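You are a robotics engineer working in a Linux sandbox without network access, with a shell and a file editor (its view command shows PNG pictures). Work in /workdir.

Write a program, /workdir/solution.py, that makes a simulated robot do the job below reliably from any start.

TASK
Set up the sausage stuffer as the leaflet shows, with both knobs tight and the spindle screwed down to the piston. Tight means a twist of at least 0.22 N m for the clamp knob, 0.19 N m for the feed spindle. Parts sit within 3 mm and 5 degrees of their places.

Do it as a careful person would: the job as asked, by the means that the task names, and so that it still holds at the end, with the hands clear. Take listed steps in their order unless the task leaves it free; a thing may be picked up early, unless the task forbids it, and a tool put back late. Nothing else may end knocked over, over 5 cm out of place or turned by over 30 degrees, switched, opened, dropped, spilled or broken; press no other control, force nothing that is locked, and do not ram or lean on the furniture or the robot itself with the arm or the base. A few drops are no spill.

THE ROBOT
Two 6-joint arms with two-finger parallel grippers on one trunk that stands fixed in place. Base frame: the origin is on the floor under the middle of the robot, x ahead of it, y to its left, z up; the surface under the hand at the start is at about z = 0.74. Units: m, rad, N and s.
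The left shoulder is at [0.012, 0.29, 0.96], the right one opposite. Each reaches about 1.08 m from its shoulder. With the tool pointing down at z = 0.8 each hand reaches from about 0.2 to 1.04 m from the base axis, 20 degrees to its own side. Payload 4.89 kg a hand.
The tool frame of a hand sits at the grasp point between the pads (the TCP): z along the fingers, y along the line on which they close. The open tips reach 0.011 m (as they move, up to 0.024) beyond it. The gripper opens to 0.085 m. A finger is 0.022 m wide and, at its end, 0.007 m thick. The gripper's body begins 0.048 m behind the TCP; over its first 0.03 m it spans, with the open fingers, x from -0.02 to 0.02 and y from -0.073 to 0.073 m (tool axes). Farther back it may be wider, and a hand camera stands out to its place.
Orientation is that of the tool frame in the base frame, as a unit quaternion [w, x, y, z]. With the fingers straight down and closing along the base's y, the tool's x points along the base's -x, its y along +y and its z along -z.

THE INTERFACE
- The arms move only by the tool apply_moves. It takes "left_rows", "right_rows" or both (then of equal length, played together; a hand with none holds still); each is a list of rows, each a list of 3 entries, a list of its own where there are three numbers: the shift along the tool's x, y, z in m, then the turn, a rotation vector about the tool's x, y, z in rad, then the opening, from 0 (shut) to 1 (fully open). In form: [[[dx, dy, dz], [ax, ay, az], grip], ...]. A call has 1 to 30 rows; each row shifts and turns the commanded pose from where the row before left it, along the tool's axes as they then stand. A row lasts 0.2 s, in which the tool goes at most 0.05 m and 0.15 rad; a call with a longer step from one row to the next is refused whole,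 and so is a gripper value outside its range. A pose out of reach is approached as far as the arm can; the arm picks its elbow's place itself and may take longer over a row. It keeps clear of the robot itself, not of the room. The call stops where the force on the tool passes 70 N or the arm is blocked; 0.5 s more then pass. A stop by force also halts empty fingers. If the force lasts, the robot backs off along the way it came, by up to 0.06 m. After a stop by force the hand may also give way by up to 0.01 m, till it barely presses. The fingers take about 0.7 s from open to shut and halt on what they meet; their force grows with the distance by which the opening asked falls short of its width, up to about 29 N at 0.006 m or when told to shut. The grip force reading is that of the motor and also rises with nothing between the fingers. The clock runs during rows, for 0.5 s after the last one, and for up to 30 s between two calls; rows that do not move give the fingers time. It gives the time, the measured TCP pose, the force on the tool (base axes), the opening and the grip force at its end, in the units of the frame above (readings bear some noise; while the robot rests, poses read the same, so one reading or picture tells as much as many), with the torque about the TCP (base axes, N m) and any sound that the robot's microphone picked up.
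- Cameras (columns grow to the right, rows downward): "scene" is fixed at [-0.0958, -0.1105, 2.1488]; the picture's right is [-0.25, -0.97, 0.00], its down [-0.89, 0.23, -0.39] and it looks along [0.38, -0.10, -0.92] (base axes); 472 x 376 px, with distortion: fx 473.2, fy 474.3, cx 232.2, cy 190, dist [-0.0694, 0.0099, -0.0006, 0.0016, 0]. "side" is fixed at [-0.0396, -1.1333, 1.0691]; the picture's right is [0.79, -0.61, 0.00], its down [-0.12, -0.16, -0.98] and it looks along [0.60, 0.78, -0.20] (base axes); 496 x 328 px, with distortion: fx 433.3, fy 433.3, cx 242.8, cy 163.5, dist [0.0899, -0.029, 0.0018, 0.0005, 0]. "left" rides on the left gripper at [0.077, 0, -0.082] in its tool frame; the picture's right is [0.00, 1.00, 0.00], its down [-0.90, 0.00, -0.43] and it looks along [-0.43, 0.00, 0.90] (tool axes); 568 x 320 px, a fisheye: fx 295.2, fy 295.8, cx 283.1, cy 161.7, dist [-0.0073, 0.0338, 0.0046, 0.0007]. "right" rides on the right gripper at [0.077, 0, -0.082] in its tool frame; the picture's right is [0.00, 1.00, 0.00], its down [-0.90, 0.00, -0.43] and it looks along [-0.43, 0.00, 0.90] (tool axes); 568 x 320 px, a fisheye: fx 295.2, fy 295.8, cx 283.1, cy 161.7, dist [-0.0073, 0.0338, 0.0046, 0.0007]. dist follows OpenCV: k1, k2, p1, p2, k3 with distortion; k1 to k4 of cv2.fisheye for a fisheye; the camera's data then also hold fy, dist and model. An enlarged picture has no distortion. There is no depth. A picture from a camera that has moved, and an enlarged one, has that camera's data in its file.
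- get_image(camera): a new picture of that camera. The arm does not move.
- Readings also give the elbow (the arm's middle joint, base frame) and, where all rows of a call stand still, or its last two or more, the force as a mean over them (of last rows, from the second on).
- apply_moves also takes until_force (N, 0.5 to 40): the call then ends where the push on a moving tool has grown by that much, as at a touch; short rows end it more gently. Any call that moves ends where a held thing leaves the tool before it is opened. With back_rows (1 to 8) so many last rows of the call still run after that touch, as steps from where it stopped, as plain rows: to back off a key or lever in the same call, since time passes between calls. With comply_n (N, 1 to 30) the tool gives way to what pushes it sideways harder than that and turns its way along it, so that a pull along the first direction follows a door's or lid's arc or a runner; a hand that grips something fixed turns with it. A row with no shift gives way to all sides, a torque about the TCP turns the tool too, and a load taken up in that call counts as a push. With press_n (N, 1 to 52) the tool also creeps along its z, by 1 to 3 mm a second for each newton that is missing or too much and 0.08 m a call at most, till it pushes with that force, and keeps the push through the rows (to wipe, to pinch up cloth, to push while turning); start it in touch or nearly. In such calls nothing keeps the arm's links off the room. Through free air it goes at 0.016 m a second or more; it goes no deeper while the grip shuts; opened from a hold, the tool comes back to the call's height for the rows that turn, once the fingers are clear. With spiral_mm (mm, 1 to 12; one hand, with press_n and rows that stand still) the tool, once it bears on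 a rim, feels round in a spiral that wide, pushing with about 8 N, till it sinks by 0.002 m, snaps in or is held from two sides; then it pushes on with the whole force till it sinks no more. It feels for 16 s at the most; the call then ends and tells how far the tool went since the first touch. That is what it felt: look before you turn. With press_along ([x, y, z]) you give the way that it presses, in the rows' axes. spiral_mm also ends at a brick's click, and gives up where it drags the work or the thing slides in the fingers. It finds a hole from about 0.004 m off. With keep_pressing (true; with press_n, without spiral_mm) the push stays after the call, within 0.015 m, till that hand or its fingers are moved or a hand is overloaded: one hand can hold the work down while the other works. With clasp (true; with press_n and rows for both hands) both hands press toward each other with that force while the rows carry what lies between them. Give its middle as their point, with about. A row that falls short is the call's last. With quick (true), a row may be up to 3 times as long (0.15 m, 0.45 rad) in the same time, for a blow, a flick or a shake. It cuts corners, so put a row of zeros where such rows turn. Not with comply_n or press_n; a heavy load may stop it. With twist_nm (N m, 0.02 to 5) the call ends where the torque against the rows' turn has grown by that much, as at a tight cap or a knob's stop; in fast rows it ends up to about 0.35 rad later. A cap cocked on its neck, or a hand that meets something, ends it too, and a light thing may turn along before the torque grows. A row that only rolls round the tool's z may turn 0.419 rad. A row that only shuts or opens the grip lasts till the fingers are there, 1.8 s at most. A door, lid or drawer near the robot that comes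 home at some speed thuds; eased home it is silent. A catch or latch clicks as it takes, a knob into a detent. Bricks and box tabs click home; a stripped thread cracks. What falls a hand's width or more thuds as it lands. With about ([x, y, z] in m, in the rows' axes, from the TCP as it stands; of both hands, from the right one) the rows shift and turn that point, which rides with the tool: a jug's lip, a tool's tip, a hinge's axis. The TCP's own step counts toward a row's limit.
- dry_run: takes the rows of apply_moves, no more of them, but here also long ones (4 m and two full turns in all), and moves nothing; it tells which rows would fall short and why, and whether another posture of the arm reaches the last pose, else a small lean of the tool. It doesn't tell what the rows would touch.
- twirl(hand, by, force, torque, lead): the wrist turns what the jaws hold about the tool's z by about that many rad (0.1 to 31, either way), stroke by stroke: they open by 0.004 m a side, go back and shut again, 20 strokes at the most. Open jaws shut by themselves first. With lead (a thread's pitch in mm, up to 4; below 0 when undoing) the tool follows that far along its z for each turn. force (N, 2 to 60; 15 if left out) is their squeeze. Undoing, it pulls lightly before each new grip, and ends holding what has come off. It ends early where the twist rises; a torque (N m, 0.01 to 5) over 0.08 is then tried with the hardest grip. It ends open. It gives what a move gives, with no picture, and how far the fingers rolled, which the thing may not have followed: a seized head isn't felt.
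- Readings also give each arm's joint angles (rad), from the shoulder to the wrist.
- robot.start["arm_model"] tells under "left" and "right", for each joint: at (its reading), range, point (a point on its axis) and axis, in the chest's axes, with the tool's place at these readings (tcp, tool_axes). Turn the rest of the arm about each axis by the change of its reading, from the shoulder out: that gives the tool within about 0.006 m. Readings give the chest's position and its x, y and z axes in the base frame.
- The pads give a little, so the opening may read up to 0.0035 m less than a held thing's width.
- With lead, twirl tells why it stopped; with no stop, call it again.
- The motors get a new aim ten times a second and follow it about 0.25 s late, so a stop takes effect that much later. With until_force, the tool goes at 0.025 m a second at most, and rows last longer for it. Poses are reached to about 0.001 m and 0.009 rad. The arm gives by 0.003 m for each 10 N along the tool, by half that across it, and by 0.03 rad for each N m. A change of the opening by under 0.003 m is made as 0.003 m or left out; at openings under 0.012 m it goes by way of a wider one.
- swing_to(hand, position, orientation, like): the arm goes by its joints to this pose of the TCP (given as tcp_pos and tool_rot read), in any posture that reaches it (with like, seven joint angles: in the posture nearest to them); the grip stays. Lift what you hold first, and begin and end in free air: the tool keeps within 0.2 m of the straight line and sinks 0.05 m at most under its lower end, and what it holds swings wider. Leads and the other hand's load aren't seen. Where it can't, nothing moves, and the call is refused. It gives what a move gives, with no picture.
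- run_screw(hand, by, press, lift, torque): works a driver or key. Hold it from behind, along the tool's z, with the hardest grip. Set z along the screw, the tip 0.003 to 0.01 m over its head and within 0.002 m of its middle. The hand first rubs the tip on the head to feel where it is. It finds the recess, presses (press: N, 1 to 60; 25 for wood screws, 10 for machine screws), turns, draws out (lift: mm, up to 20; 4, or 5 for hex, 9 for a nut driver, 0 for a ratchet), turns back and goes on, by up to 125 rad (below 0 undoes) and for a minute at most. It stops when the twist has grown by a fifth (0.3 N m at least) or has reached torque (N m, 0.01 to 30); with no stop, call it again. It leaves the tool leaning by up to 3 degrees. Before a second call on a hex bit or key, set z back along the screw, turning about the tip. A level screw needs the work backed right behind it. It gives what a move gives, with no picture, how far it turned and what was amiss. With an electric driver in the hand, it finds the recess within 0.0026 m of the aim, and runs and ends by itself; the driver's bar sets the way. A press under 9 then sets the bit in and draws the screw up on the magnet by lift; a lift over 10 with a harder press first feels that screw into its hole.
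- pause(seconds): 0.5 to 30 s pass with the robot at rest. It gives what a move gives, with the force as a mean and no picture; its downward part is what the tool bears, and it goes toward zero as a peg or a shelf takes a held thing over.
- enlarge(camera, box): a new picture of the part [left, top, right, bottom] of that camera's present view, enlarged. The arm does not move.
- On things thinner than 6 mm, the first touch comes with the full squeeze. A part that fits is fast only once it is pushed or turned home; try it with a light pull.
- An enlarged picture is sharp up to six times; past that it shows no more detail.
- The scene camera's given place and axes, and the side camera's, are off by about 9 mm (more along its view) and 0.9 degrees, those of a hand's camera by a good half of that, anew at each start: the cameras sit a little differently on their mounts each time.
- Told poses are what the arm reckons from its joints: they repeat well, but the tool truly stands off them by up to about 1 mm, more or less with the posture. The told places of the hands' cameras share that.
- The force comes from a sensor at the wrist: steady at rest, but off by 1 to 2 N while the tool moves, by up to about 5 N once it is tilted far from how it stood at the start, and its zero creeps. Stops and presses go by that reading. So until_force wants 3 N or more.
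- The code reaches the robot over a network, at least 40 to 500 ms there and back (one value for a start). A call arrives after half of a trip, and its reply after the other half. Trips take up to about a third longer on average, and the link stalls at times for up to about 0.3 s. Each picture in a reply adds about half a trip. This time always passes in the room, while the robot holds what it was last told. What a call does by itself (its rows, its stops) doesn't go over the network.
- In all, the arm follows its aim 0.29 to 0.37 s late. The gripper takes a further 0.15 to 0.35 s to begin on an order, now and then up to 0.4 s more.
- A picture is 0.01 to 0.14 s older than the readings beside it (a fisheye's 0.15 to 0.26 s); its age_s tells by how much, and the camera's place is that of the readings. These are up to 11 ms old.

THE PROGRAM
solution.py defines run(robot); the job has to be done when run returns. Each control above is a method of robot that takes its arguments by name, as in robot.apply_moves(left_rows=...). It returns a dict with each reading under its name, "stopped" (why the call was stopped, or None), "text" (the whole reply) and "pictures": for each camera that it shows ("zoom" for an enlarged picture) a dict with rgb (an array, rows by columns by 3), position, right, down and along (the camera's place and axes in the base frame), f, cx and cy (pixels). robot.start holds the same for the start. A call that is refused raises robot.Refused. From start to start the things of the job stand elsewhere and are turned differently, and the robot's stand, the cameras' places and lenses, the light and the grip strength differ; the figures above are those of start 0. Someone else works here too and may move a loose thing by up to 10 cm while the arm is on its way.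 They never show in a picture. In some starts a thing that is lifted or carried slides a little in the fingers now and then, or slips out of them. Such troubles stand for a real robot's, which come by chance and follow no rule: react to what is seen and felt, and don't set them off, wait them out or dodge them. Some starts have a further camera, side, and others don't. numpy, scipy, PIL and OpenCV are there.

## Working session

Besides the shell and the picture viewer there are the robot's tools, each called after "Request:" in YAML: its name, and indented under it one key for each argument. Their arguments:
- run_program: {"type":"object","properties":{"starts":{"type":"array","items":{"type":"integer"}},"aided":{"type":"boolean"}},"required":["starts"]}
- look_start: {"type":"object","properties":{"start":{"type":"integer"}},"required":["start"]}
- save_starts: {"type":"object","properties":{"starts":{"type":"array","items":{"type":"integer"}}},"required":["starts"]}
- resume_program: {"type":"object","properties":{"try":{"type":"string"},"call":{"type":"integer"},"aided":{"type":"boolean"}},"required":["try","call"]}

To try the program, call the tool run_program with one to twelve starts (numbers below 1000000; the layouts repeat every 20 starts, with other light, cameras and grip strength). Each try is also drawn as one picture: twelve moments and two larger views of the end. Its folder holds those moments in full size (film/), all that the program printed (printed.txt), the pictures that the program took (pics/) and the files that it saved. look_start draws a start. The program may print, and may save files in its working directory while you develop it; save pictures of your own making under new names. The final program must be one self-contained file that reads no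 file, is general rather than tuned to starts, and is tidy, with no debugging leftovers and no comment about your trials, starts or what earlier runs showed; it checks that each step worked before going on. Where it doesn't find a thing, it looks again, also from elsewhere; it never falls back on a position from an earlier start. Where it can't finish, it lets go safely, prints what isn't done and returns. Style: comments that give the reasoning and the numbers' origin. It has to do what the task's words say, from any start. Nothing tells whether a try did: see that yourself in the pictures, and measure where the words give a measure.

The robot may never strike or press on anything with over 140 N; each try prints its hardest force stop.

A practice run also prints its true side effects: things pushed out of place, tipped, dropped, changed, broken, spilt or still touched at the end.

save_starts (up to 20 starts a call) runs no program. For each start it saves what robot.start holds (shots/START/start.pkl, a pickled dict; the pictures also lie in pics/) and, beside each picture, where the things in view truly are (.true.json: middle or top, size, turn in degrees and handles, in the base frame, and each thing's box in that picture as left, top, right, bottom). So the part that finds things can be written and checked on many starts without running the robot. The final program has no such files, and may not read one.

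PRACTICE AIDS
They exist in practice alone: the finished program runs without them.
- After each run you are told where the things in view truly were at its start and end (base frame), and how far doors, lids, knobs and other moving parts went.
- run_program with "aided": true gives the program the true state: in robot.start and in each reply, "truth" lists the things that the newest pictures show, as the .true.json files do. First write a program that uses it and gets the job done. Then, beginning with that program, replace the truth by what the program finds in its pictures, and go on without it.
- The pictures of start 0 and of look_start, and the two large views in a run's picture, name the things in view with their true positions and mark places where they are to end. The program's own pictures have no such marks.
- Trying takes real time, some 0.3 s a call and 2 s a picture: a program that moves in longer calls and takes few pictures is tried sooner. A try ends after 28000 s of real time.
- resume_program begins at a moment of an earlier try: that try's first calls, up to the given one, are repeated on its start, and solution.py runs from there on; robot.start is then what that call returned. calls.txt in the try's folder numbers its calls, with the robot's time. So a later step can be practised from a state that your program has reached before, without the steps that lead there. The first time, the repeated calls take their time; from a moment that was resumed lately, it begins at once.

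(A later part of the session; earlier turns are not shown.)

View /tmp/a.png

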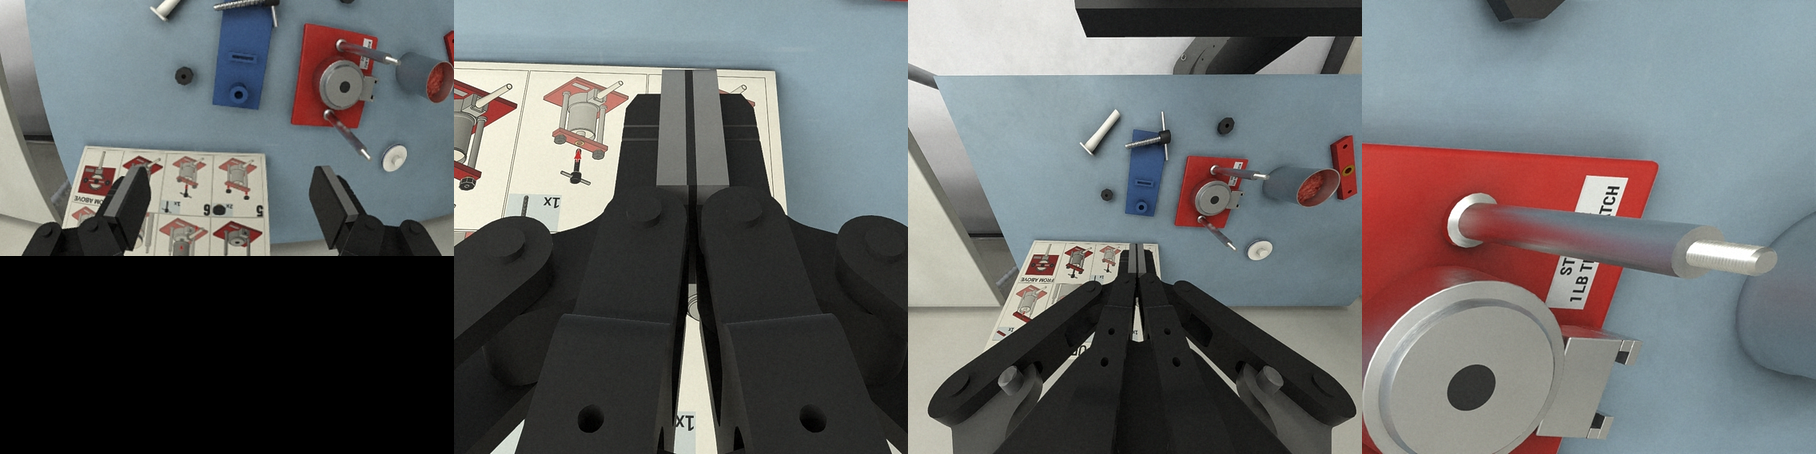

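```bash
cd /workdir; df -h . /tmp | cat; mkdir -p src dev; cat > src/a_base.py <<'E'
import itertools
import math

import cv2
import numpy as np
from scipy.ndimage import map_coordinates
from scipy.spatial.transform import Rotation

MM = 1e-3
DEG = math.pi / 180
EX, EY, EZ = np.eye(3)


class Failed(Exception):
    """A step could not be done; the text says what is missing."""


# ----------------------------------------------------------------------------
# Poses (4x4 matrices)
# ----------------------------------------------------------------------------

def unit(v):
    v = np.asarray(v, float)
    return v / np.maximum(np.linalg.norm(v, axis=-1, keepdims=True), 1e-12)


def pose(position=(0, 0, 0), axes=None):
    T = np.eye(4)
    T[:3, 3] = position
    if axes is not None:
        T[:3, :3] = axes
    return T


def shift(x=0.0, y=0.0, z=0.0):
    return pose((x, y, z))


def turn(vector):
    return pose(axes=cv2.Rodrigues(np.asarray(vector, float))[0])


def rotvec(T):
    return Rotation.from_matrix(T[:3, :3]).as_rotvec()


def inv(T):
    return pose(-T[:3, :3].T @ T[:3, 3], T[:3, :3].T)


def apply(T, points):
    return np.asarray(points, float) @ T[:3, :3].T + T[:3, 3]


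def moved(T, vector):
    """T shifted along the base's axes."""
    return pose(vector) @ T


def upright(position, yaw=0.0):
    return pose(position) @ turn(EZ * yaw)


def yaw_of(T):
    return math.atan2(T[1, 0], T[0, 0])


def frame_from(position, z, x):
    """The pose with this z axis whose x axis is as near to x as can be."""
    z = unit(z)
    y = unit(np.cross(z, x))
    return pose(position, np.column_stack([np.cross(y, z), y, z]))


def tool_down(position, yaw):
    """Fingers straight down; yaw is the bearing of the side that carries the camera."""
    return frame_from(position, -EZ, (math.cos(yaw), math.sin(yaw), 0))


def angle_between(a, b):
    return math.acos(np.clip(unit(a) @ unit(b), -1, 1))


def swing(a, b):
    """Rotation vector of the shortest turn from direction a to direction b."""
    return unit(np.cross(a, b)) * angle_between(a, b)


def wrap(angle, period=2 * math.pi):
    return (angle + period / 2) % period - period / 2


def gap_between(A, B):
    """Distance and angle between two poses."""
    return np.linalg.norm(A[:3, 3] - B[:3, 3]), np.linalg.norm(rotvec(inv(A) @ B))
E
cat > src/b_arm.py <<'E'


# ----------------------------------------------------------------------------
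# Arms
# ----------------------------------------------------------------------------

MAX_GAP = 0.085
ROW_TURN = 0.14         # rad a row; the interface allows 0.15
ROW_ROLL = 0.40         # rad a row about the tool's z alone; it allows 0.419
JOINT_MARGIN = 0.06     # rad kept from the ends of the joints' ranges


class Kinematics:
    """The arm's joints, from robot.start["arm_model"], to tell beforehand what is in reach."""

    def __init__(self, model, chest):
        self.used = [i for i, (low, high) in enumerate(model["range"]) if high > low]
        self.at = np.array(model["at"])[self.used]
        self.low, self.high = np.array(model["range"])[self.used].T
        self.points = apply(chest, np.array(model["point"])[self.used])
        self.axes = unit(np.array(model["axis"])[self.used]) @ chest[:3, :3].T
        x, _, z = np.array(model["tool_axes"])
        self.tool = chest @ frame_from(model["tcp"], z, x)

    def forward(self, q):
        """The tool's pose, and a point and the direction of each joint's axis."""
        T, points, axes = np.eye(4), [], []
        for point, axis, angle in zip(self.points, self.axes, q - self.at):
            points.append(T[:3, :3] @ point + T[:3, 3])
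            axes.append(T[:3, :3] @ axis)
            step = turn(axis * angle)
            step[:3, 3] = point - step[:3, :3] @ point
            T = T @ step
        return T @ self.tool, np.array(points), np.array(axes)

    def solve(self, goal, q):
        """Joint angles near q that reach the goal, or None."""
        q = np.array(q, float)
        for _ in range(30):
            T, points, axes = self.forward(q)
            miss = np.r_[goal[:3, 3] - T[:3, 3], cv2.Rodrigues(goal[:3, :3] @ T[:3, :3].T)[0].ravel()]
            if np.abs(miss).max() < 1e-3:
                return q
            J = np.vstack([np.cross(axes, T[:3, 3] - points).T, axes.T])
            step = np.linalg.solve(J.T @ J + 1e-4 * np.eye(6), J.T @ miss)
            q += step / max(1.0, np.abs(step).max() / 0.5)
        return None

    def allowed(self, q):
        """Inside the ranges, with the elbow bent and the wrist's axes well apart."""
        return (q is not None and (q > self.low + JOINT_MARGIN).all() and (q < self.high - JOINT_MARGIN).all()
                and q[2] > 0.3 and abs(math.sin(q[4])) > 0.3)

    def follow(self, poses, q):
        """Joint angles at the end of a path, or None if some pose of it is out of reach."""
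        for T in poses:
            q = self.solve(T, q)
            if not self.allowed(q):
                return None
        return q


def between(A, B, roll, fractions):
    """Poses on the straight way from A to B: the tool's z swings the short way while the tool rolls by `roll`."""
    lean = swing(A[:3, 2], B[:3, 2])
    return [pose(A[:3, 3] + s * (B[:3, 3] - A[:3, 3]), (turn(lean * s) @ A @ turn(EZ * roll * s))[:3, :3])
            for s in fractions]


def roll_between(A, B):
    return yaw_of(inv(turn(swing(A[:3, 2], B[:3, 2])) @ A) @ B)


class Arm:
    def __init__(self, robot, side):
        start = robot.start
        self.robot, self.side = robot, side
        chest = pose(start["chest position"], np.array(start["chest axes"]).T)
        self.joints = Kinematics(start["arm_model"][side], chest)
        self.grip = 1.0
        self.read(start)

    def read(self, reply):
        def value(name):
            return np.array(reply[f"{self.side}_{name}"], float)

        self.T = pose(value("tcp_pos"), Rotation.from_quat(np.roll(value("tool_rot"), -1)).as_matrix())
        self.q = value("joint angles")[self.joints.used]
        self.force = value("mean force" if f"{self.side}_mean force" in reply else "contact_force")
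        self.torque = value("torque")
        self.gap = float(value("finger_gap"))
        self.stopped = reply.get("stopped")
        self.reply = reply
        return reply

    @property
    def position(self):
        return self.T[:3, 3].copy()

    def route(self, goal, start=None, q=None):
        """The roll with which a straight move reaches the goal, and the joints there; None if none does."""
        start, q = (self.T, self.q) if start is None else (start, q)
        short = roll_between(start, goal)
        for roll in (short, short - math.copysign(2 * math.pi, short)):
            span = max(gap_between(start, goal)[0] / 0.15, angle_between(start[:3, 2], goal[:3, 2]) / 0.4, abs(roll) / 1.5)
            end = self.joints.follow(between(start, goal, roll, np.linspace(0, 1, int(span) + 2)[1:]), q)
            if end is not None:
                return roll, end
        return None

    def play(self, rows, **options):
        """Runs rows, 30 to a call, until one call is stopped."""
        for first in range(0, len(rows), 30):
            self.read(self.robot.apply_moves(**{f"{self.side}_rows": rows[first:first + 30]}, **options))
            if self.stopped:
                break

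    def row(self, step=np.eye(4)):
        return [[float(v) for v in step[:3, 3]], [float(v) for v in rotvec(step)], float(self.grip)]

    def rows_through(self, poses):
        return [self.row(inv(A) @ B) for A, B in zip([self.T] + poses, poses)]

    def move(self, goal, speed=0.04, rest=1, **options):
        """A straight move at `speed` m a row. It starts and ends gently, and rests for `rest` rows."""
        route = self.route(goal)
        if route is None:
            raise Failed(f"the {self.side} hand cannot reach {np.round(goal[:3, 3], 3)}")
        roll = route[0]
        angle = math.hypot(roll, angle_between(self.T[:3, 2], goal[:3, 2]))
        count = max(1, math.ceil(max(gap_between(self.T, goal)[0] / speed, angle / ROW_TURN)))
        steps = np.r_[1 / 3, 2 / 3, np.ones(count - 1), 2 / 3, 1 / 3] if count > 1 else np.ones(1)
        poses = between(self.T, goal, roll, np.cumsum(steps) / steps.sum())
        self.play(self.rows_through(poses) + [self.row()] * rest, **options)

    def set_gap(self, gap):
        """Drives the fingers to this opening (0 for the full grip) and waits for them."""
        self.grip = float(np.clip(gap / MAX_GAP, 0, 1))
        self.play([self.row()] * 3)
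E
cat > src/c_cam.py <<'E'


# ----------------------------------------------------------------------------
# Pictures
# ----------------------------------------------------------------------------

def camera_pose(picture):
    return frame_from(picture["position"], picture["along"], picture["right"])


def lens_pixels(picture, rays):
    """Pixels of rays (camera axes) in a plain picture, through its lens's distortion."""
    x, y, z = np.asarray(rays, float).T
    k = picture["dist"]
    if picture["model"] == "fisheye":
        r = np.maximum(np.hypot(x, y), 1e-9)
        a = np.arctan2(r, z)
        scale = a * (1 + k[0] * a ** 2 + k[1] * a ** 4 + k[2] * a ** 6 + k[3] * a ** 8) / r
        u, v = x * scale, y * scale
    else:
        x, y = x / z, y / z
        r2 = x * x + y * y
        scale = 1 + k[0] * r2 + k[1] * r2 ** 2 + k[4] * r2 ** 3
        u = x * scale + 2 * k[2] * x * y + k[3] * (r2 + 2 * x * x)
        v = y * scale + k[2] * (r2 + 2 * y * y) + 2 * k[3] * x * y
    return np.column_stack([picture["f"] * u + picture["cx"], picture["fy"] * v + picture["cy"]])
E
cat > dev/rec.py <<'E'


# ---- development only ----
import pickle as _pk, sys as _sys, time as _time
class Rec:
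    """Logs all calls to log.txt"""
    def __init__(s, robot):
        s.r=robot; s.start=robot.start; s.Refused=robot.Refused; s.n=0; s.f=open('log.txt','w'); s.truth=robot.start.get('truth'); s.t=0
    def note(s,*a):
        print('   #',*a,file=s.f,flush=True)
    def __getattr__(s,name):
        fn=getattr(s.r,name)
        def call(**k):
            s.n+=1
            d={a:(len(b) if a.endswith('rows') and not isinstance(b,int) else (np.round(b,3).tolist() if isinstance(b,(list,float)) else b)) for a,b in k.items()}
            try: r=fn(**k)
            except Exception as e:
                print(s.n,name,d,'REFUSED',e,file=s.f,flush=True); raise
            side='left' if 'left_rows' in k or k.get('hand')=='left' else 'right'
            o=''
            if 't' in r:
                s.t=r['t']
                o=f"t={r['t']} p={r[side+'_tcp_pos']} F={r.get(side+'_mean force',r[side+'_contact_force'])} M={r[side+'_torque']} gap={r[side+'_finger_gap']} g={r[side+'_grasp_force']} q6={r[side+'_joint angles'][-1]}"
            ex=[l for l in r['text'].split('\n') if l and not l.startswith(('left_','right_','t:','chest','left joints allow','right joints allow')) and 'times; it has' not in l]
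            print(s.n,name,d,o,('STOP '+str(r['stopped'])) if r['stopped'] else '',' | '.join(ex),file=s.f,flush=True)
            if r.get('truth'): s.truth=r['truth']
            return r
        return call
    def true(s,name,k=0):
        l=[t for t in s.truth if name in t['name']]
        return l[k]
E
cat > dev/m_views.py <<'E'

def run(robot):
    R=Rec(robot); T0=[t for t in robot.start['truth']]
    arms={s:Arm(R,s) for s in('left','right')}
    mount={s:inv(arms[s].T)@camera_pose(robot.start['pictures'][s]) for s in arms}
    out=[]
    def true(n,k=0): return np.array([t for t in T0 if n in t['name']][k]['centre'])
    def shot(s,P,rad,tag):
        a=arms[s]; C=a.T@mount[s]; pc=apply(inv(C),P); pic=robot.start['pictures'][s]
        pts=pc+rad*np.array([[1,0,0],[-1,0,0],[0,1,0],[0,-1,0]])
        px=lens_pixels(pic,pts)
        box=[int(max(0,px[:,0].min())),int(max(0,px[:,1].min())),int(min(568,px[:,0].max())),int(min(320,px[:,1].max()))]
        r=R.enlarge(camera=s,box=box); p=dict(r['pictures']['zoom']); p.update(tag=tag,side=s,T=a.T.copy(),gap=a.gap)
        out.append(p); _pk.dump(out,open('views.pkl','wb'))
    def view(s,P,d,yaw,lean,rads,tag):
        # lean: angle of camera axis from vertical; camera sits on the `yaw` side of P
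        a=arms[s]; h=np.array([math.cos(yaw),math.sin(yaw),0]); back=h*math.sin(lean)+EZ*math.cos(lean)
        C=frame_from(P+back*d,-back,np.cross(h,EZ))
        G=C@inv(mount[s])
        up=a.T.copy(); up[2,3]=max(up[2,3],1.05)
        Gu=G.copy(); Gu[2,3]=max(G[2,3],1.05)
        try:
            a.move(up,rest=0); a.move(Gu,rest=0); a.move(G,rest=3)
        except Failed as e:
            R.note(e); return
        for rad in rads: shot(s,P,rad,tag)
    L,Rr=arms['left'],arms['right']
    L.move(tool_down((0.45,0.55,1.15),math.pi))
    F=true('frame'); F[2]=0.8
    for yaw in (180,100,20,-60,-120):
        view('right',F,0.34,yaw*DEG,25*DEG,[0.16],'frame')
    for yaw,lean in ((180,0),(90,50),(180,55),(-90,50),(135,40)):
        view('right',F,0.34,yaw*DEG,lean*DEG,[0.16,0.07],'frame')
    for g in (0.085,0.06,0.03,0.015,0):
        Rr.set_gap(g); Rr.play([Rr.row()]*3)
        r=R.enlarge(camera='right',box=[120,150,450,320]); p=dict(r['pictures']['zoom']); p.update(tag='fingers',side='right',T=Rr.T.copy(),gap=Rr.gap); out.append(p)
    Rr.set_gap(0.085)
    for n,k,rad,d in (('horn',0,0.07,0.2),('spindle',0,0.075,0.2),('knob',1,0.028,0.17)):
        P=true(n,k)
        for yaw,lean in ((180,0),(-90,45),(180,45),(130,35)):
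            view('right',P,d+0.03*(lean>0),yaw*DEG,lean*DEG,[rad],n)
    Rr.move(moved(Rr.T,(0,0,0.25))); Rr.move(tool_down((0.4,-0.6,1.15),math.pi))
    F=true('frame'); F[2]=0.8
    for yaw in (180,100,20,-100):
        view('left',F,0.34,yaw*DEG,25*DEG,[0.16],'frame')
    S=F+np.array([0,0.07,-0.02])
    for yaw,lean in ((90,0),(90,35),(130,45)):
        view('left',S,0.3,yaw*DEG,lean*DEG,[0.04],'slot')
    for n,k,rad,d in (('barrel',0,0.075,0.25),('piston',0,0.055,0.2),('bridge',0,0.1,0.22)):
        P=true(n,k)
        for yaw,lean in ((180,0),(90,45),(180,40)):
            view('left',P,d+0.03*(lean>0),yaw*DEG,lean*DEG,[rad],n)
    _pk.dump(out,open('views.pkl','wb'))
    print('\n'*30)
E
cat > b.sh <<'E'
#!/bin/bash
# build: b.sh [dev main]
cd /workdir
if [ -z "$1" ]; then cat src/*.py > solution.py; else cat src/*.py dev/rec.py "$@" > solution.py; fi
python3 -m py_compile solution.py && wc -l solution.py
E
chmod +x b.sh; ./b.sh dev/m_views.py
```

```text
Filesystem      Size  Used Avail Use% Mounted on
/dev/vda        252G  1.4G   80G   2% /
/dev/vda        252G  1.4G   80G   2% /
345 solution.py
```

Request:
run_program:
  starts: [0]
  aided: true

```text
start 0: the program ran to its end; ended at 292 s after 166 calls; force stops 0; side effects: none; picture: runs/004_start0/film.png
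truly, at the start (base frame, m): stuffer frame middle [0.484, -0.242, 0.834], turned 177.0 degrees; stuffing horn middle [0.328, -0.534, 0.753], turned -136.0 degrees; filled barrel middle [0.449, -0.044, 0.79], turned -145.0 degrees; piston middle [0.674, -0.023, 0.756], turned 47.0 degrees; bridge middle [0.417, 0.116, 0.747], turned 37.0 degrees; clamp knob middle [0.48, -0.534, 0.75], turned 2.0 degrees; clamp knob middle [0.318, -0.238, 0.75], turned -114.0 degrees; feed spindle middle [0.35, -0.424, 0.766], turned -168.0 degrees; drying board middle [0.436, -0.427, 0.759], turned -97.0 degrees; leaflet middle [0.74, -0.588, 0.873], turned -92.0 degrees
truly, at the end (base frame, m): stuffer frame middle [0.484, -0.242, 0.834], turned 177.0 degrees; stuffing horn middle [0.328, -0.534, 0.753], turned -136.0 degrees; filled barrel middle [0.449, -0.044, 0.79], turned -145.0 degrees; piston middle [0.674, -0.023, 0.756], turned 47.0 degrees; bridge middle [0.417, 0.116, 0.747], turned 37.0 degrees; clamp knob middle [0.48, -0.534, 0.75], turned 2.0 degrees; clamp knob middle [0.318, -0.238, 0.75], turned -114.0 degrees; feed spindle middle [0.35, -0.424, 0.766], turned -168.0 degrees; drying board middle [0.436, -0.427, 0.759], turned -97.0 degrees
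```

```bash
cd /workdir; grep -E "#|STOP|REF" runs/004_start0/log.txt | cut -c1-250; python3 - <<'E'
import pickle,numpy as np
from PIL import Image, ImageDraw
V=pickle.load(open('runs/004_start0/views.pkl','rb'))
print([(i,v['tag'],v['side'][0],int(v['f'])) for i,v in enumerate(V)])
def sheet(idx,out,cols=5,s=380):
    W=Image.new('RGB',(cols*s,((len(idx)+cols-1)//cols)*s))
    for k,i in enumerate(idx):
        im=Image.fromarray(V[i]['rgb']).resize((s,s),Image.LANCZOS); ImageDraw.Draw(im).text((3,3),str(i),fill=(255,255,0)); W.paste(im,((k%cols)*s,(k//cols)*s))
    W.save(out)
sheet([i for i,v in enumerate(V) if v['tag'] in('frame','slot')][3:23],'/tmp/a.png')
sheet([i for i,v in enumerate(V) if v['tag'] not in('frame','slot','fingers')][:20],'/tmp/b.png')
E
```

```text
   # the right hand cannot reach [ 0.265 -0.533  0.866]
   # the right hand cannot reach [ 0.287 -0.423  0.879]
   # the right hand cannot reach [ 0.276 -0.237  0.842]
   # the left hand cannot reach [ 0.485 -0.206  1.05 ]
   # the left hand cannot reach [ 0.708 -0.022  1.05 ]
[(0, 'frame', 'r', 561), (1, 'frame', 'r', 560), (2, 'frame', 'r', 561), (3, 'frame', 'r', 562), (4, 'frame', 'r', 562), (5, 'frame', 'r', 561), (6, 'frame', 'r', 1358), (7, 'frame', 'r', 562), (8, 'frame', 'r', 1358), (9, 'frame', 'r', 560), (10, 'frame', 'r', 1356), (11, 'frame', 'r', 561), (12, 'frame', 'r', 1358), (13, 'frame', 'r', 562), (14, 'frame', 'r', 1361), (15, 'fingers', 'r', 407), (16, 'fingers', 'r', 407), (17, 'fingers', 'r', 407), (18, 'fingers', 'r', 407), (19, 'fingers', 'r', 407), (20, 'horn', 'r', 778), (21, 'horn', 'r', 901), (22, 'horn', 'r', 1417), (23, 'spindle', 'r', 1208), (24, 'spindle', 'r', 1220), (25, 'spindle', 'r', 1220), (26, 'knob', 'r', 2118), (27, 'knob', 'r', 2118), (28, 'knob', 'r', 2118),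 (29, 'frame', 'l', 562), (30, 'frame', 'l', 561), (31, 'frame', 'l', 560), (32, 'frame', 'l', 561), (33, 'slot', 'l', 2118), (34, 'slot', 'l', 2097), (35, 'barrel', 'l', 915), (36, 'barrel', 'l', 1033), (37, 'barrel', 'l', 1032), (38, 'piston', 'l', 1163), (39, 'piston', 'l', 1161), (40, 'bridge', 'l', 585), (41, 'bridge', 'l', 675), (42, 'bridge', 'l', 673)]
```

View /tmp/a.png

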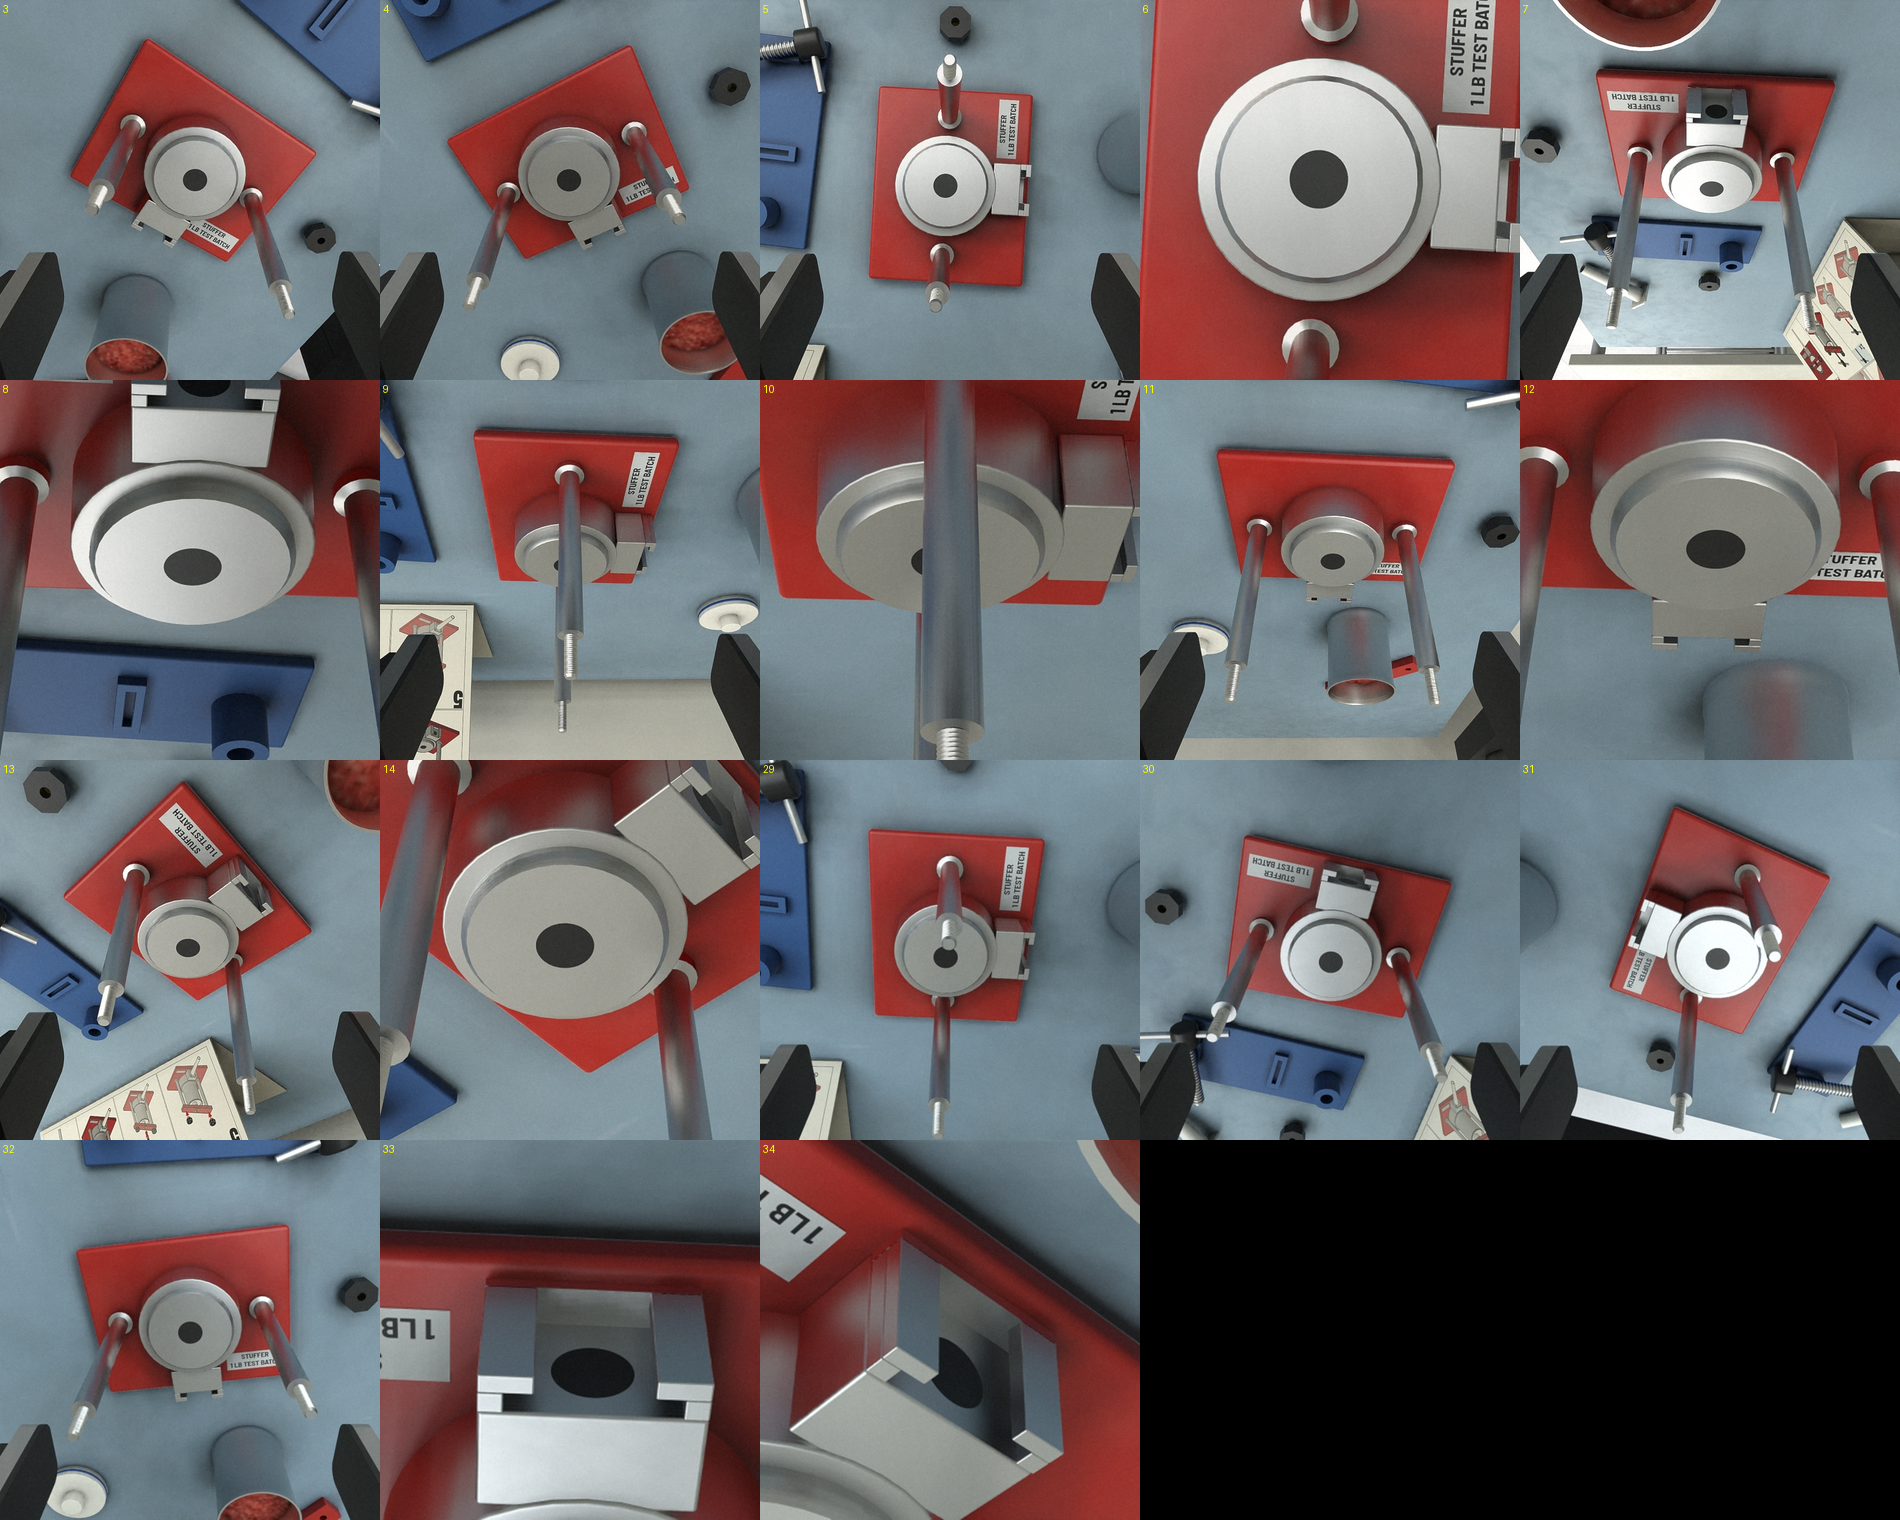

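View /tmp/b.png

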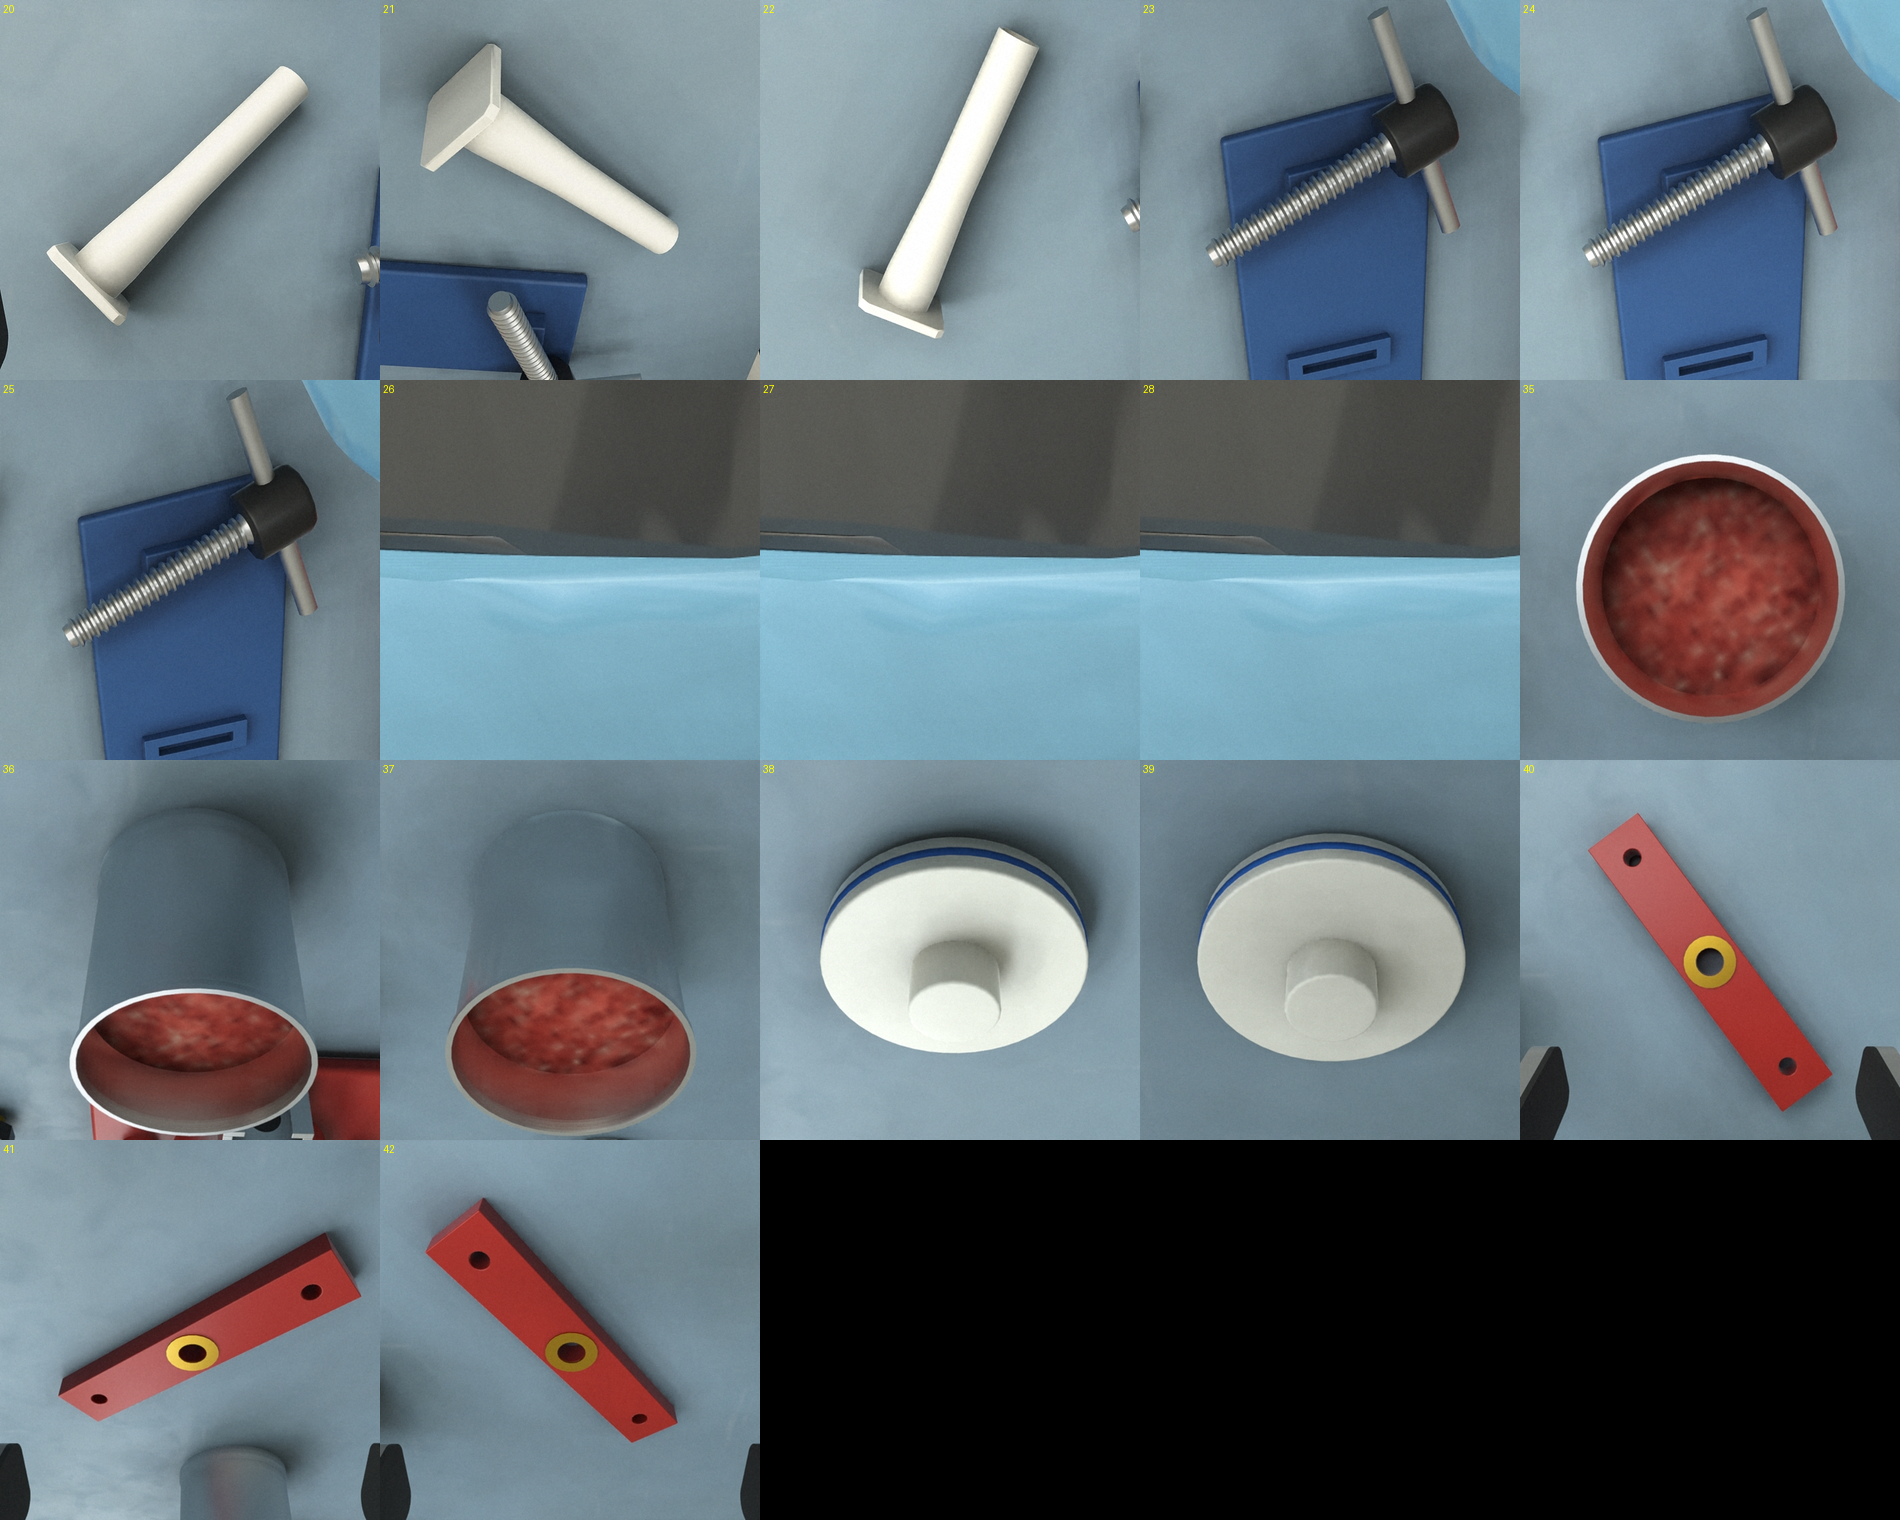

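```bash
cd /workdir; sed -n 76,100p runs/004_start0/log.txt | cut -c1-420
```

```text
75 apply_moves {'right_rows': 10} t=136.7 p=[0.2805, -0.5198, 1.0498] F=[-0.3, -0.3, 0.1] M=[0.04, -0.02, -0.02] gap=0.0853 g=0.0 q6=-0.935  right hand out of reach, approached as far as the arm can: row 5 (row 5: the arm would meet the robot's body; short by 0.004 m and 0.07 rad) | the left forearm leant on something, up to 56 N | hardest press of base, trunk or arm so far: 64 N
76 apply_moves {'right_rows': 11} t=137.7 p=[0.2804, -0.5203, 1.0498] F=[-0.3, -0.3, 0.5] M=[0.05, 0.0, -0.02] gap=0.0853 g=0.0 q6=-0.939  right hand out of reach, approached as far as the arm can: row 1 (row 1: the arm would meet the robot's body; short by 0.01 m and 0.035 rad) | the left forearm leant on something, up to 54 N | hardest press of base, trunk or arm so far: 64 N
77 enlarge {'camera': 'right', 'box': [224, 22, 332, 124]}   
78 apply_moves {'right_rows': 1} t=139.0 p=[0.2804, -0.5203, 1.0498] F=[-0.7, -0.1, 0.4] M=[0.02, -0.07, -0.02] gap=0.0853 g=0.1 q6=-0.939  the left forearm leant on something, up to 54 N | hardest press of base, trunk or arm so far: 64 N
79 apply_moves {'right_rows': 9} t=140.0 p=[0.2804, -0.5203, 1.0498] F=[-0.5, -0.4, 0.4] M=[0.07, -0.05, -0.01] gap=0.0853 g=0.0 q6=-0.939  right hand out of reach, approached as far as the arm can: row 1 (row 1: the arm would meet the robot's body; short by 0.007 m and 0.035 rad) | the left forearm leant on something, up to 54 N | hardest press of base, trunk or arm so far: 64 N
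80 apply_moves {'right_rows': 12} t=141.0 p=[0.2804, -0.5202, 1.0498] F=[-0.5, -0.3, 0.5] M=[0.06, -0.04, -0.02] gap=0.0853 g=0.1 q6=-0.939  right hand out of reach, approached as far as the arm can: row 1 (row 1: the arm would meet the robot's body; short by 0.011 m and 0.035 rad) | the left forearm leant on something, up to 54 N | hardest press of base, trunk or arm so far: 64 N
81 enlarge {'camera': 'right', 'box': [307, 10, 419, 121]}   
82 apply_moves {'right_rows': 1} t=142.3 p=[0.2803, -0.5198, 1.0508] F=[-0.6, -0.6, 0.3] M=[0.09, -0.08, 0.0] gap=0.0853 g=0.1 q6=-0.937  the left forearm leant on something, up to 54 N | hardest press of base, trunk or arm so far: 64 N
83 apply_moves {'right_rows': 17} t=143.5 p=[0.2801, -0.5203, 1.0508] F=[-0.4, 0.0, 0.5] M=[0.01, -0.02, -0.03] gap=0.0853 g=0.1 q6=-0.953  right hand out of reach, approached as far as the arm can: row 2 (row 2: the arm would meet the robot's body; short by 0.003 m and 0.087 rad) | the left forearm leant on something, up to 54 N | hardest press of base, trunk or arm so far: 64 N
84 apply_moves {'right_rows': 20} t=144.5 p=[0.2801, -0.5203, 1.0508] F=[-0.3, -0.1, 0.5] M=[0.03, -0.01, -0.02] gap=0.0853 g=0.0 q6=-0.951  right hand out of reach, approached as far as the arm can: row 1 (row 1: the arm would meet the robot's body; short by 0.004 m and 0.035 rad) | the left forearm leant on something, up to 53 N | hardest press of base, trunk or arm so far: 64 N
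85 enlarge {'camera': 'right', 'box': [307, 11, 419, 121]}   
86 apply_moves {'right_rows': 1} t=145.8 p=[0.2801, -0.5203, 1.0508] F=[-0.19, -0.14, 0.52] M=[0.0, 0.0, -0.03] gap=0.0853 g=0.1 q6=-0.951  the left forearm leant on something, up to 53 N | hardest press of base, trunk or arm so far: 64 N
87 apply_moves {'right_rows': 6} t=146.7 p=[0.2801, -0.5203, 1.0508] F=[-0.4, -0.1, 0.6] M=[0.02, -0.02, -0.03] gap=0.0853 g=0.0 q6=-0.951  right hand out of reach, approached as far as the arm can: row 1 (row 1: the arm would meet the robot's body; short by 0.008 m and 0.035 rad) | the left forearm leant on something, up to 53 N | hardest press of base, trunk or arm so far: 64 N
   # the right hand cannot reach [ 0.287 -0.423  0.879]
88 apply_moves {'right_rows': 1} t=147.8 p=[0.2801, -0.5203, 1.0508] F=[-0.18, -0.14, 0.52] M=[0.02, 0.01, -0.02] gap=0.0853 g=0.0 q6=-0.951  the left forearm leant on something, up to 53 N | hardest press of base, trunk or arm so far: 64 N
89 apply_moves {'right_rows': 7} t=148.8 p=[0.2801, -0.5203, 1.0508] F=[-0.2, 0.0, 0.5] M=[0.01, 0.0, -0.03] gap=0.0853 g=0.1 q6=-0.951  right hand out of reach, approached as far as the arm can: row 1 (row 1: the arm would meet the robot's body; short by 0.009 m and 0.035 rad) | the left forearm leant on something, up to 53 N | hardest press of base, trunk or arm so far: 64 N
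90 apply_moves {'right_rows': 12} t=149.8 p=[0.2801, -0.5203, 1.0508] F=[-0.3, -0.1, 0.6] M=[0.03, -0.01, -0.03] gap=0.0853 g=0.0 q6=-0.951  right hand out of reach, approached as far as the arm can: row 1 (row 1: the arm would meet the robot's body; short by 0.01 m and 0.017 rad) | the left forearm leant on something, up to 53 N | hardest press of base, trunk or arm so far: 64 N
91 enlarge {'camera': 'right', 'box': [307, 11, 419, 121]}   
92 apply_moves {'right_rows': 1} t=151.1 p=[0.2801, -0.5203, 1.0508] F=[-0.19, -0.15, 0.53] M=[0.09, 0.0, -0.01] gap=0.0853 g=0.1 q6=-0.951  the left forearm leant on something, up to 53 N | hardest press of base, trunk or arm so far: 64 N
93 apply_moves {'right_rows': 11} t=152.1 p=[0.2801, -0.5203, 1.0508] F=[0.0, -0.1, 0.4] M=[0.03, 0.02, -0.02] gap=0.0853 g=0.0 q6=-0.951  right hand out of reach, approached as far as the arm can: row 1 (row 1: the arm would meet the robot's body; short by 0.011 m and 0.035 rad) | the left forearm leant on something, up to 53 N | hardest press of base, trunk or arm so far: 64 N
94 apply_moves {'right_rows': 16} t=153.1 p=[0.2801, -0.5203, 1.0508] F=[-0.2, -0.3, 0.4] M=[0.05, 0.0, -0.02] gap=0.0853 g=0.2 q6=-0.951  right hand out of reach, approached as far as the arm can: row 1 (row 1: the arm would meet the robot's body; short by 0.011 m and 0.017 rad) | the left forearm leant on something, up to 53 N | hardest press of base, trunk or arm so far: 64 N
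95 enlarge {'camera': 'right', 'box': [463, 0, 495, 24]}   
96 apply_moves {'right_rows': 1} t=154.4 p=[0.2801, -0.5203, 1.0508] F=[-0.17, -0.11, 0.48] M=[0.01, 0.0, -0.03] gap=0.0853 g=0.1 q6=-0.951  the left forearm leant on something, up to 53 N | hardest press of base, trunk or arm so far: 64 N
97 apply_moves {'right_rows': 17} t=155.4 p=[0.2801, -0.5203, 1.0508] F=[-0.3, -0.2, 0.3] M=[0.04, -0.02, -0.02] gap=0.0853 g=0.1 q6=-0.951  right hand out of reach, approached as far as the arm can: row 1 (row 1: the arm would meet the robot's body; short by 0.005 m and 0.035 rad) | the left forearm leant on something, up to 53 N | hardest press of base, trunk or arm so far: 64 N
98 apply_moves {'right_rows': 20} t=156.4 p=[0.2801, -0.5203, 1.0508] F=[-0.1, 0.0, 0.4] M=[0.01, 0.01, -0.03] gap=0.0853 g=0.0 q6=-0.951  right hand out of reach, approached as far as the arm can: row 1 (row 1: the arm would meet the robot's body; short by 0.007 m and 0.035 rad) | the left forearm leant on something, up to 53 N | hardest press of base, trunk or arm so far: 64 N
```

View /workdir/runs/004_start0/film.png

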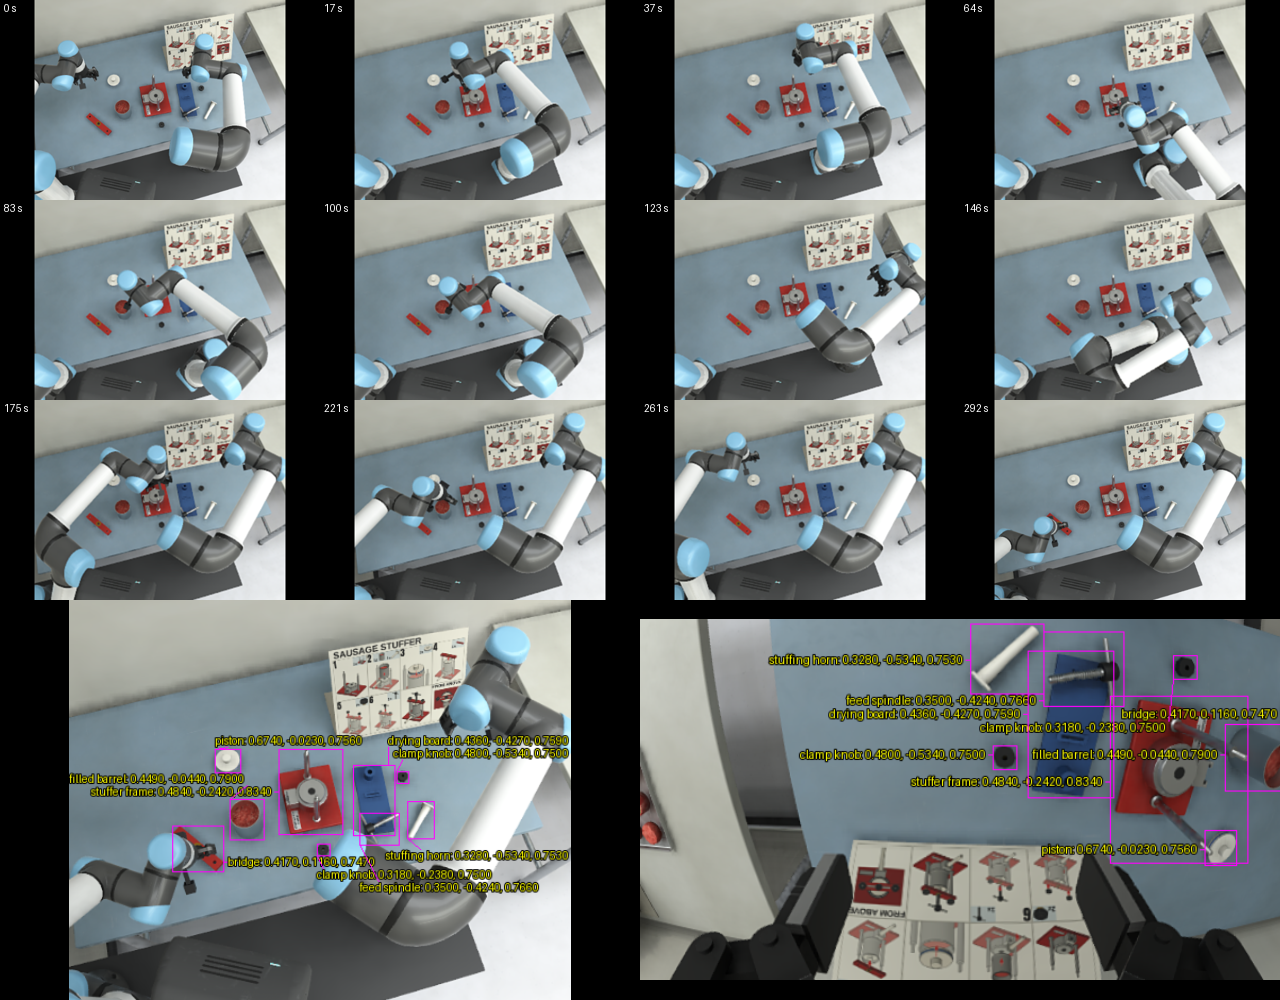

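```bash
cd /workdir; head -3 runs/004_start0/log.txt | cut -c1-330; cat src/*.py > /tmp/lib.py; cat > /tmp/o.py <<'E'
import sys; sys.path.insert(0,'/tmp')
from lib import *
import pickle
from PIL import Image
W=Image.new('RGB',(5*380,4*240))
for s in range(20):
    d=pickle.load(open(f'/workdir/shots/{s}/start.pkl','rb')); p=d['pictures']['scene']
    ys=1.4-np.arange(380)*0.0065; xs=1.5-np.arange(240)*0.0065
    X,Y=np.meshgrid(xs,ys,indexing='ij'); P=np.stack([X,Y,X*0+0.74],-1).reshape(-1,3)
    px=lens_pixels(p,apply(inv(camera_pose(p)),P)).astype(np.float32).reshape(240,380,2)
    im=cv2.remap(p['rgb'],px[...,0],px[...,1],cv2.INTER_LINEAR)
    for y in (1,0.5,0,-0.5): cv2.line(im,(int((1.4-y)/0.0065),0),(int((1.4-y)/0.0065),239),(255,255,0),1)
    for x in (1,0.5,0): cv2.line(im,(0,int((1.5-x)/0.0065)),(379,int((1.5-x)/0.0065)),(255,255,0),1)
    cv2.putText(im,str(s),(3,15),0,0.6,(255,0,0),2)
    W.paste(Image.fromarray(im),((s%5)*380,(s//5)*240))
W.save('/tmp/a.png')
E
python3 /tmp/o.py
```

```text
1 apply_moves {'left_rows': 17} t=4.2 p=[0.4503, 0.5448, 1.1501] F=[-0.2, -0.4, -0.3] M=[0.06, -0.03, -0.02] gap=0.0853 g=0.1 q6=-0.653  the left forearm leant on something, up to 64 N | hardest press of base, trunk or arm so far: 64 N
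2 apply_moves {'right_rows': 5} t=6.9 p=[0.4613, -0.4552, 1.0499] F=[-0.4, 0.0, 0.5] M=[0.01, -0.08, -0.01] gap=0.0853 g=0.1 q6=-0.424  the left forearm leant on something, up to 62 N | hardest press of base, trunk or arm so far: 64 N
3 apply_moves {'right_rows': 9} t=9.5 p=[0.4164, -0.2407, 1.049] F=[0.5, 0.2, -0.1] M=[-0.01, 0.05, 0.0] gap=0.0853 g=0.0 q6=0.131  the left forearm leant on something, up to 58 N | hardest press of base, trunk or arm so far: 64 N
```

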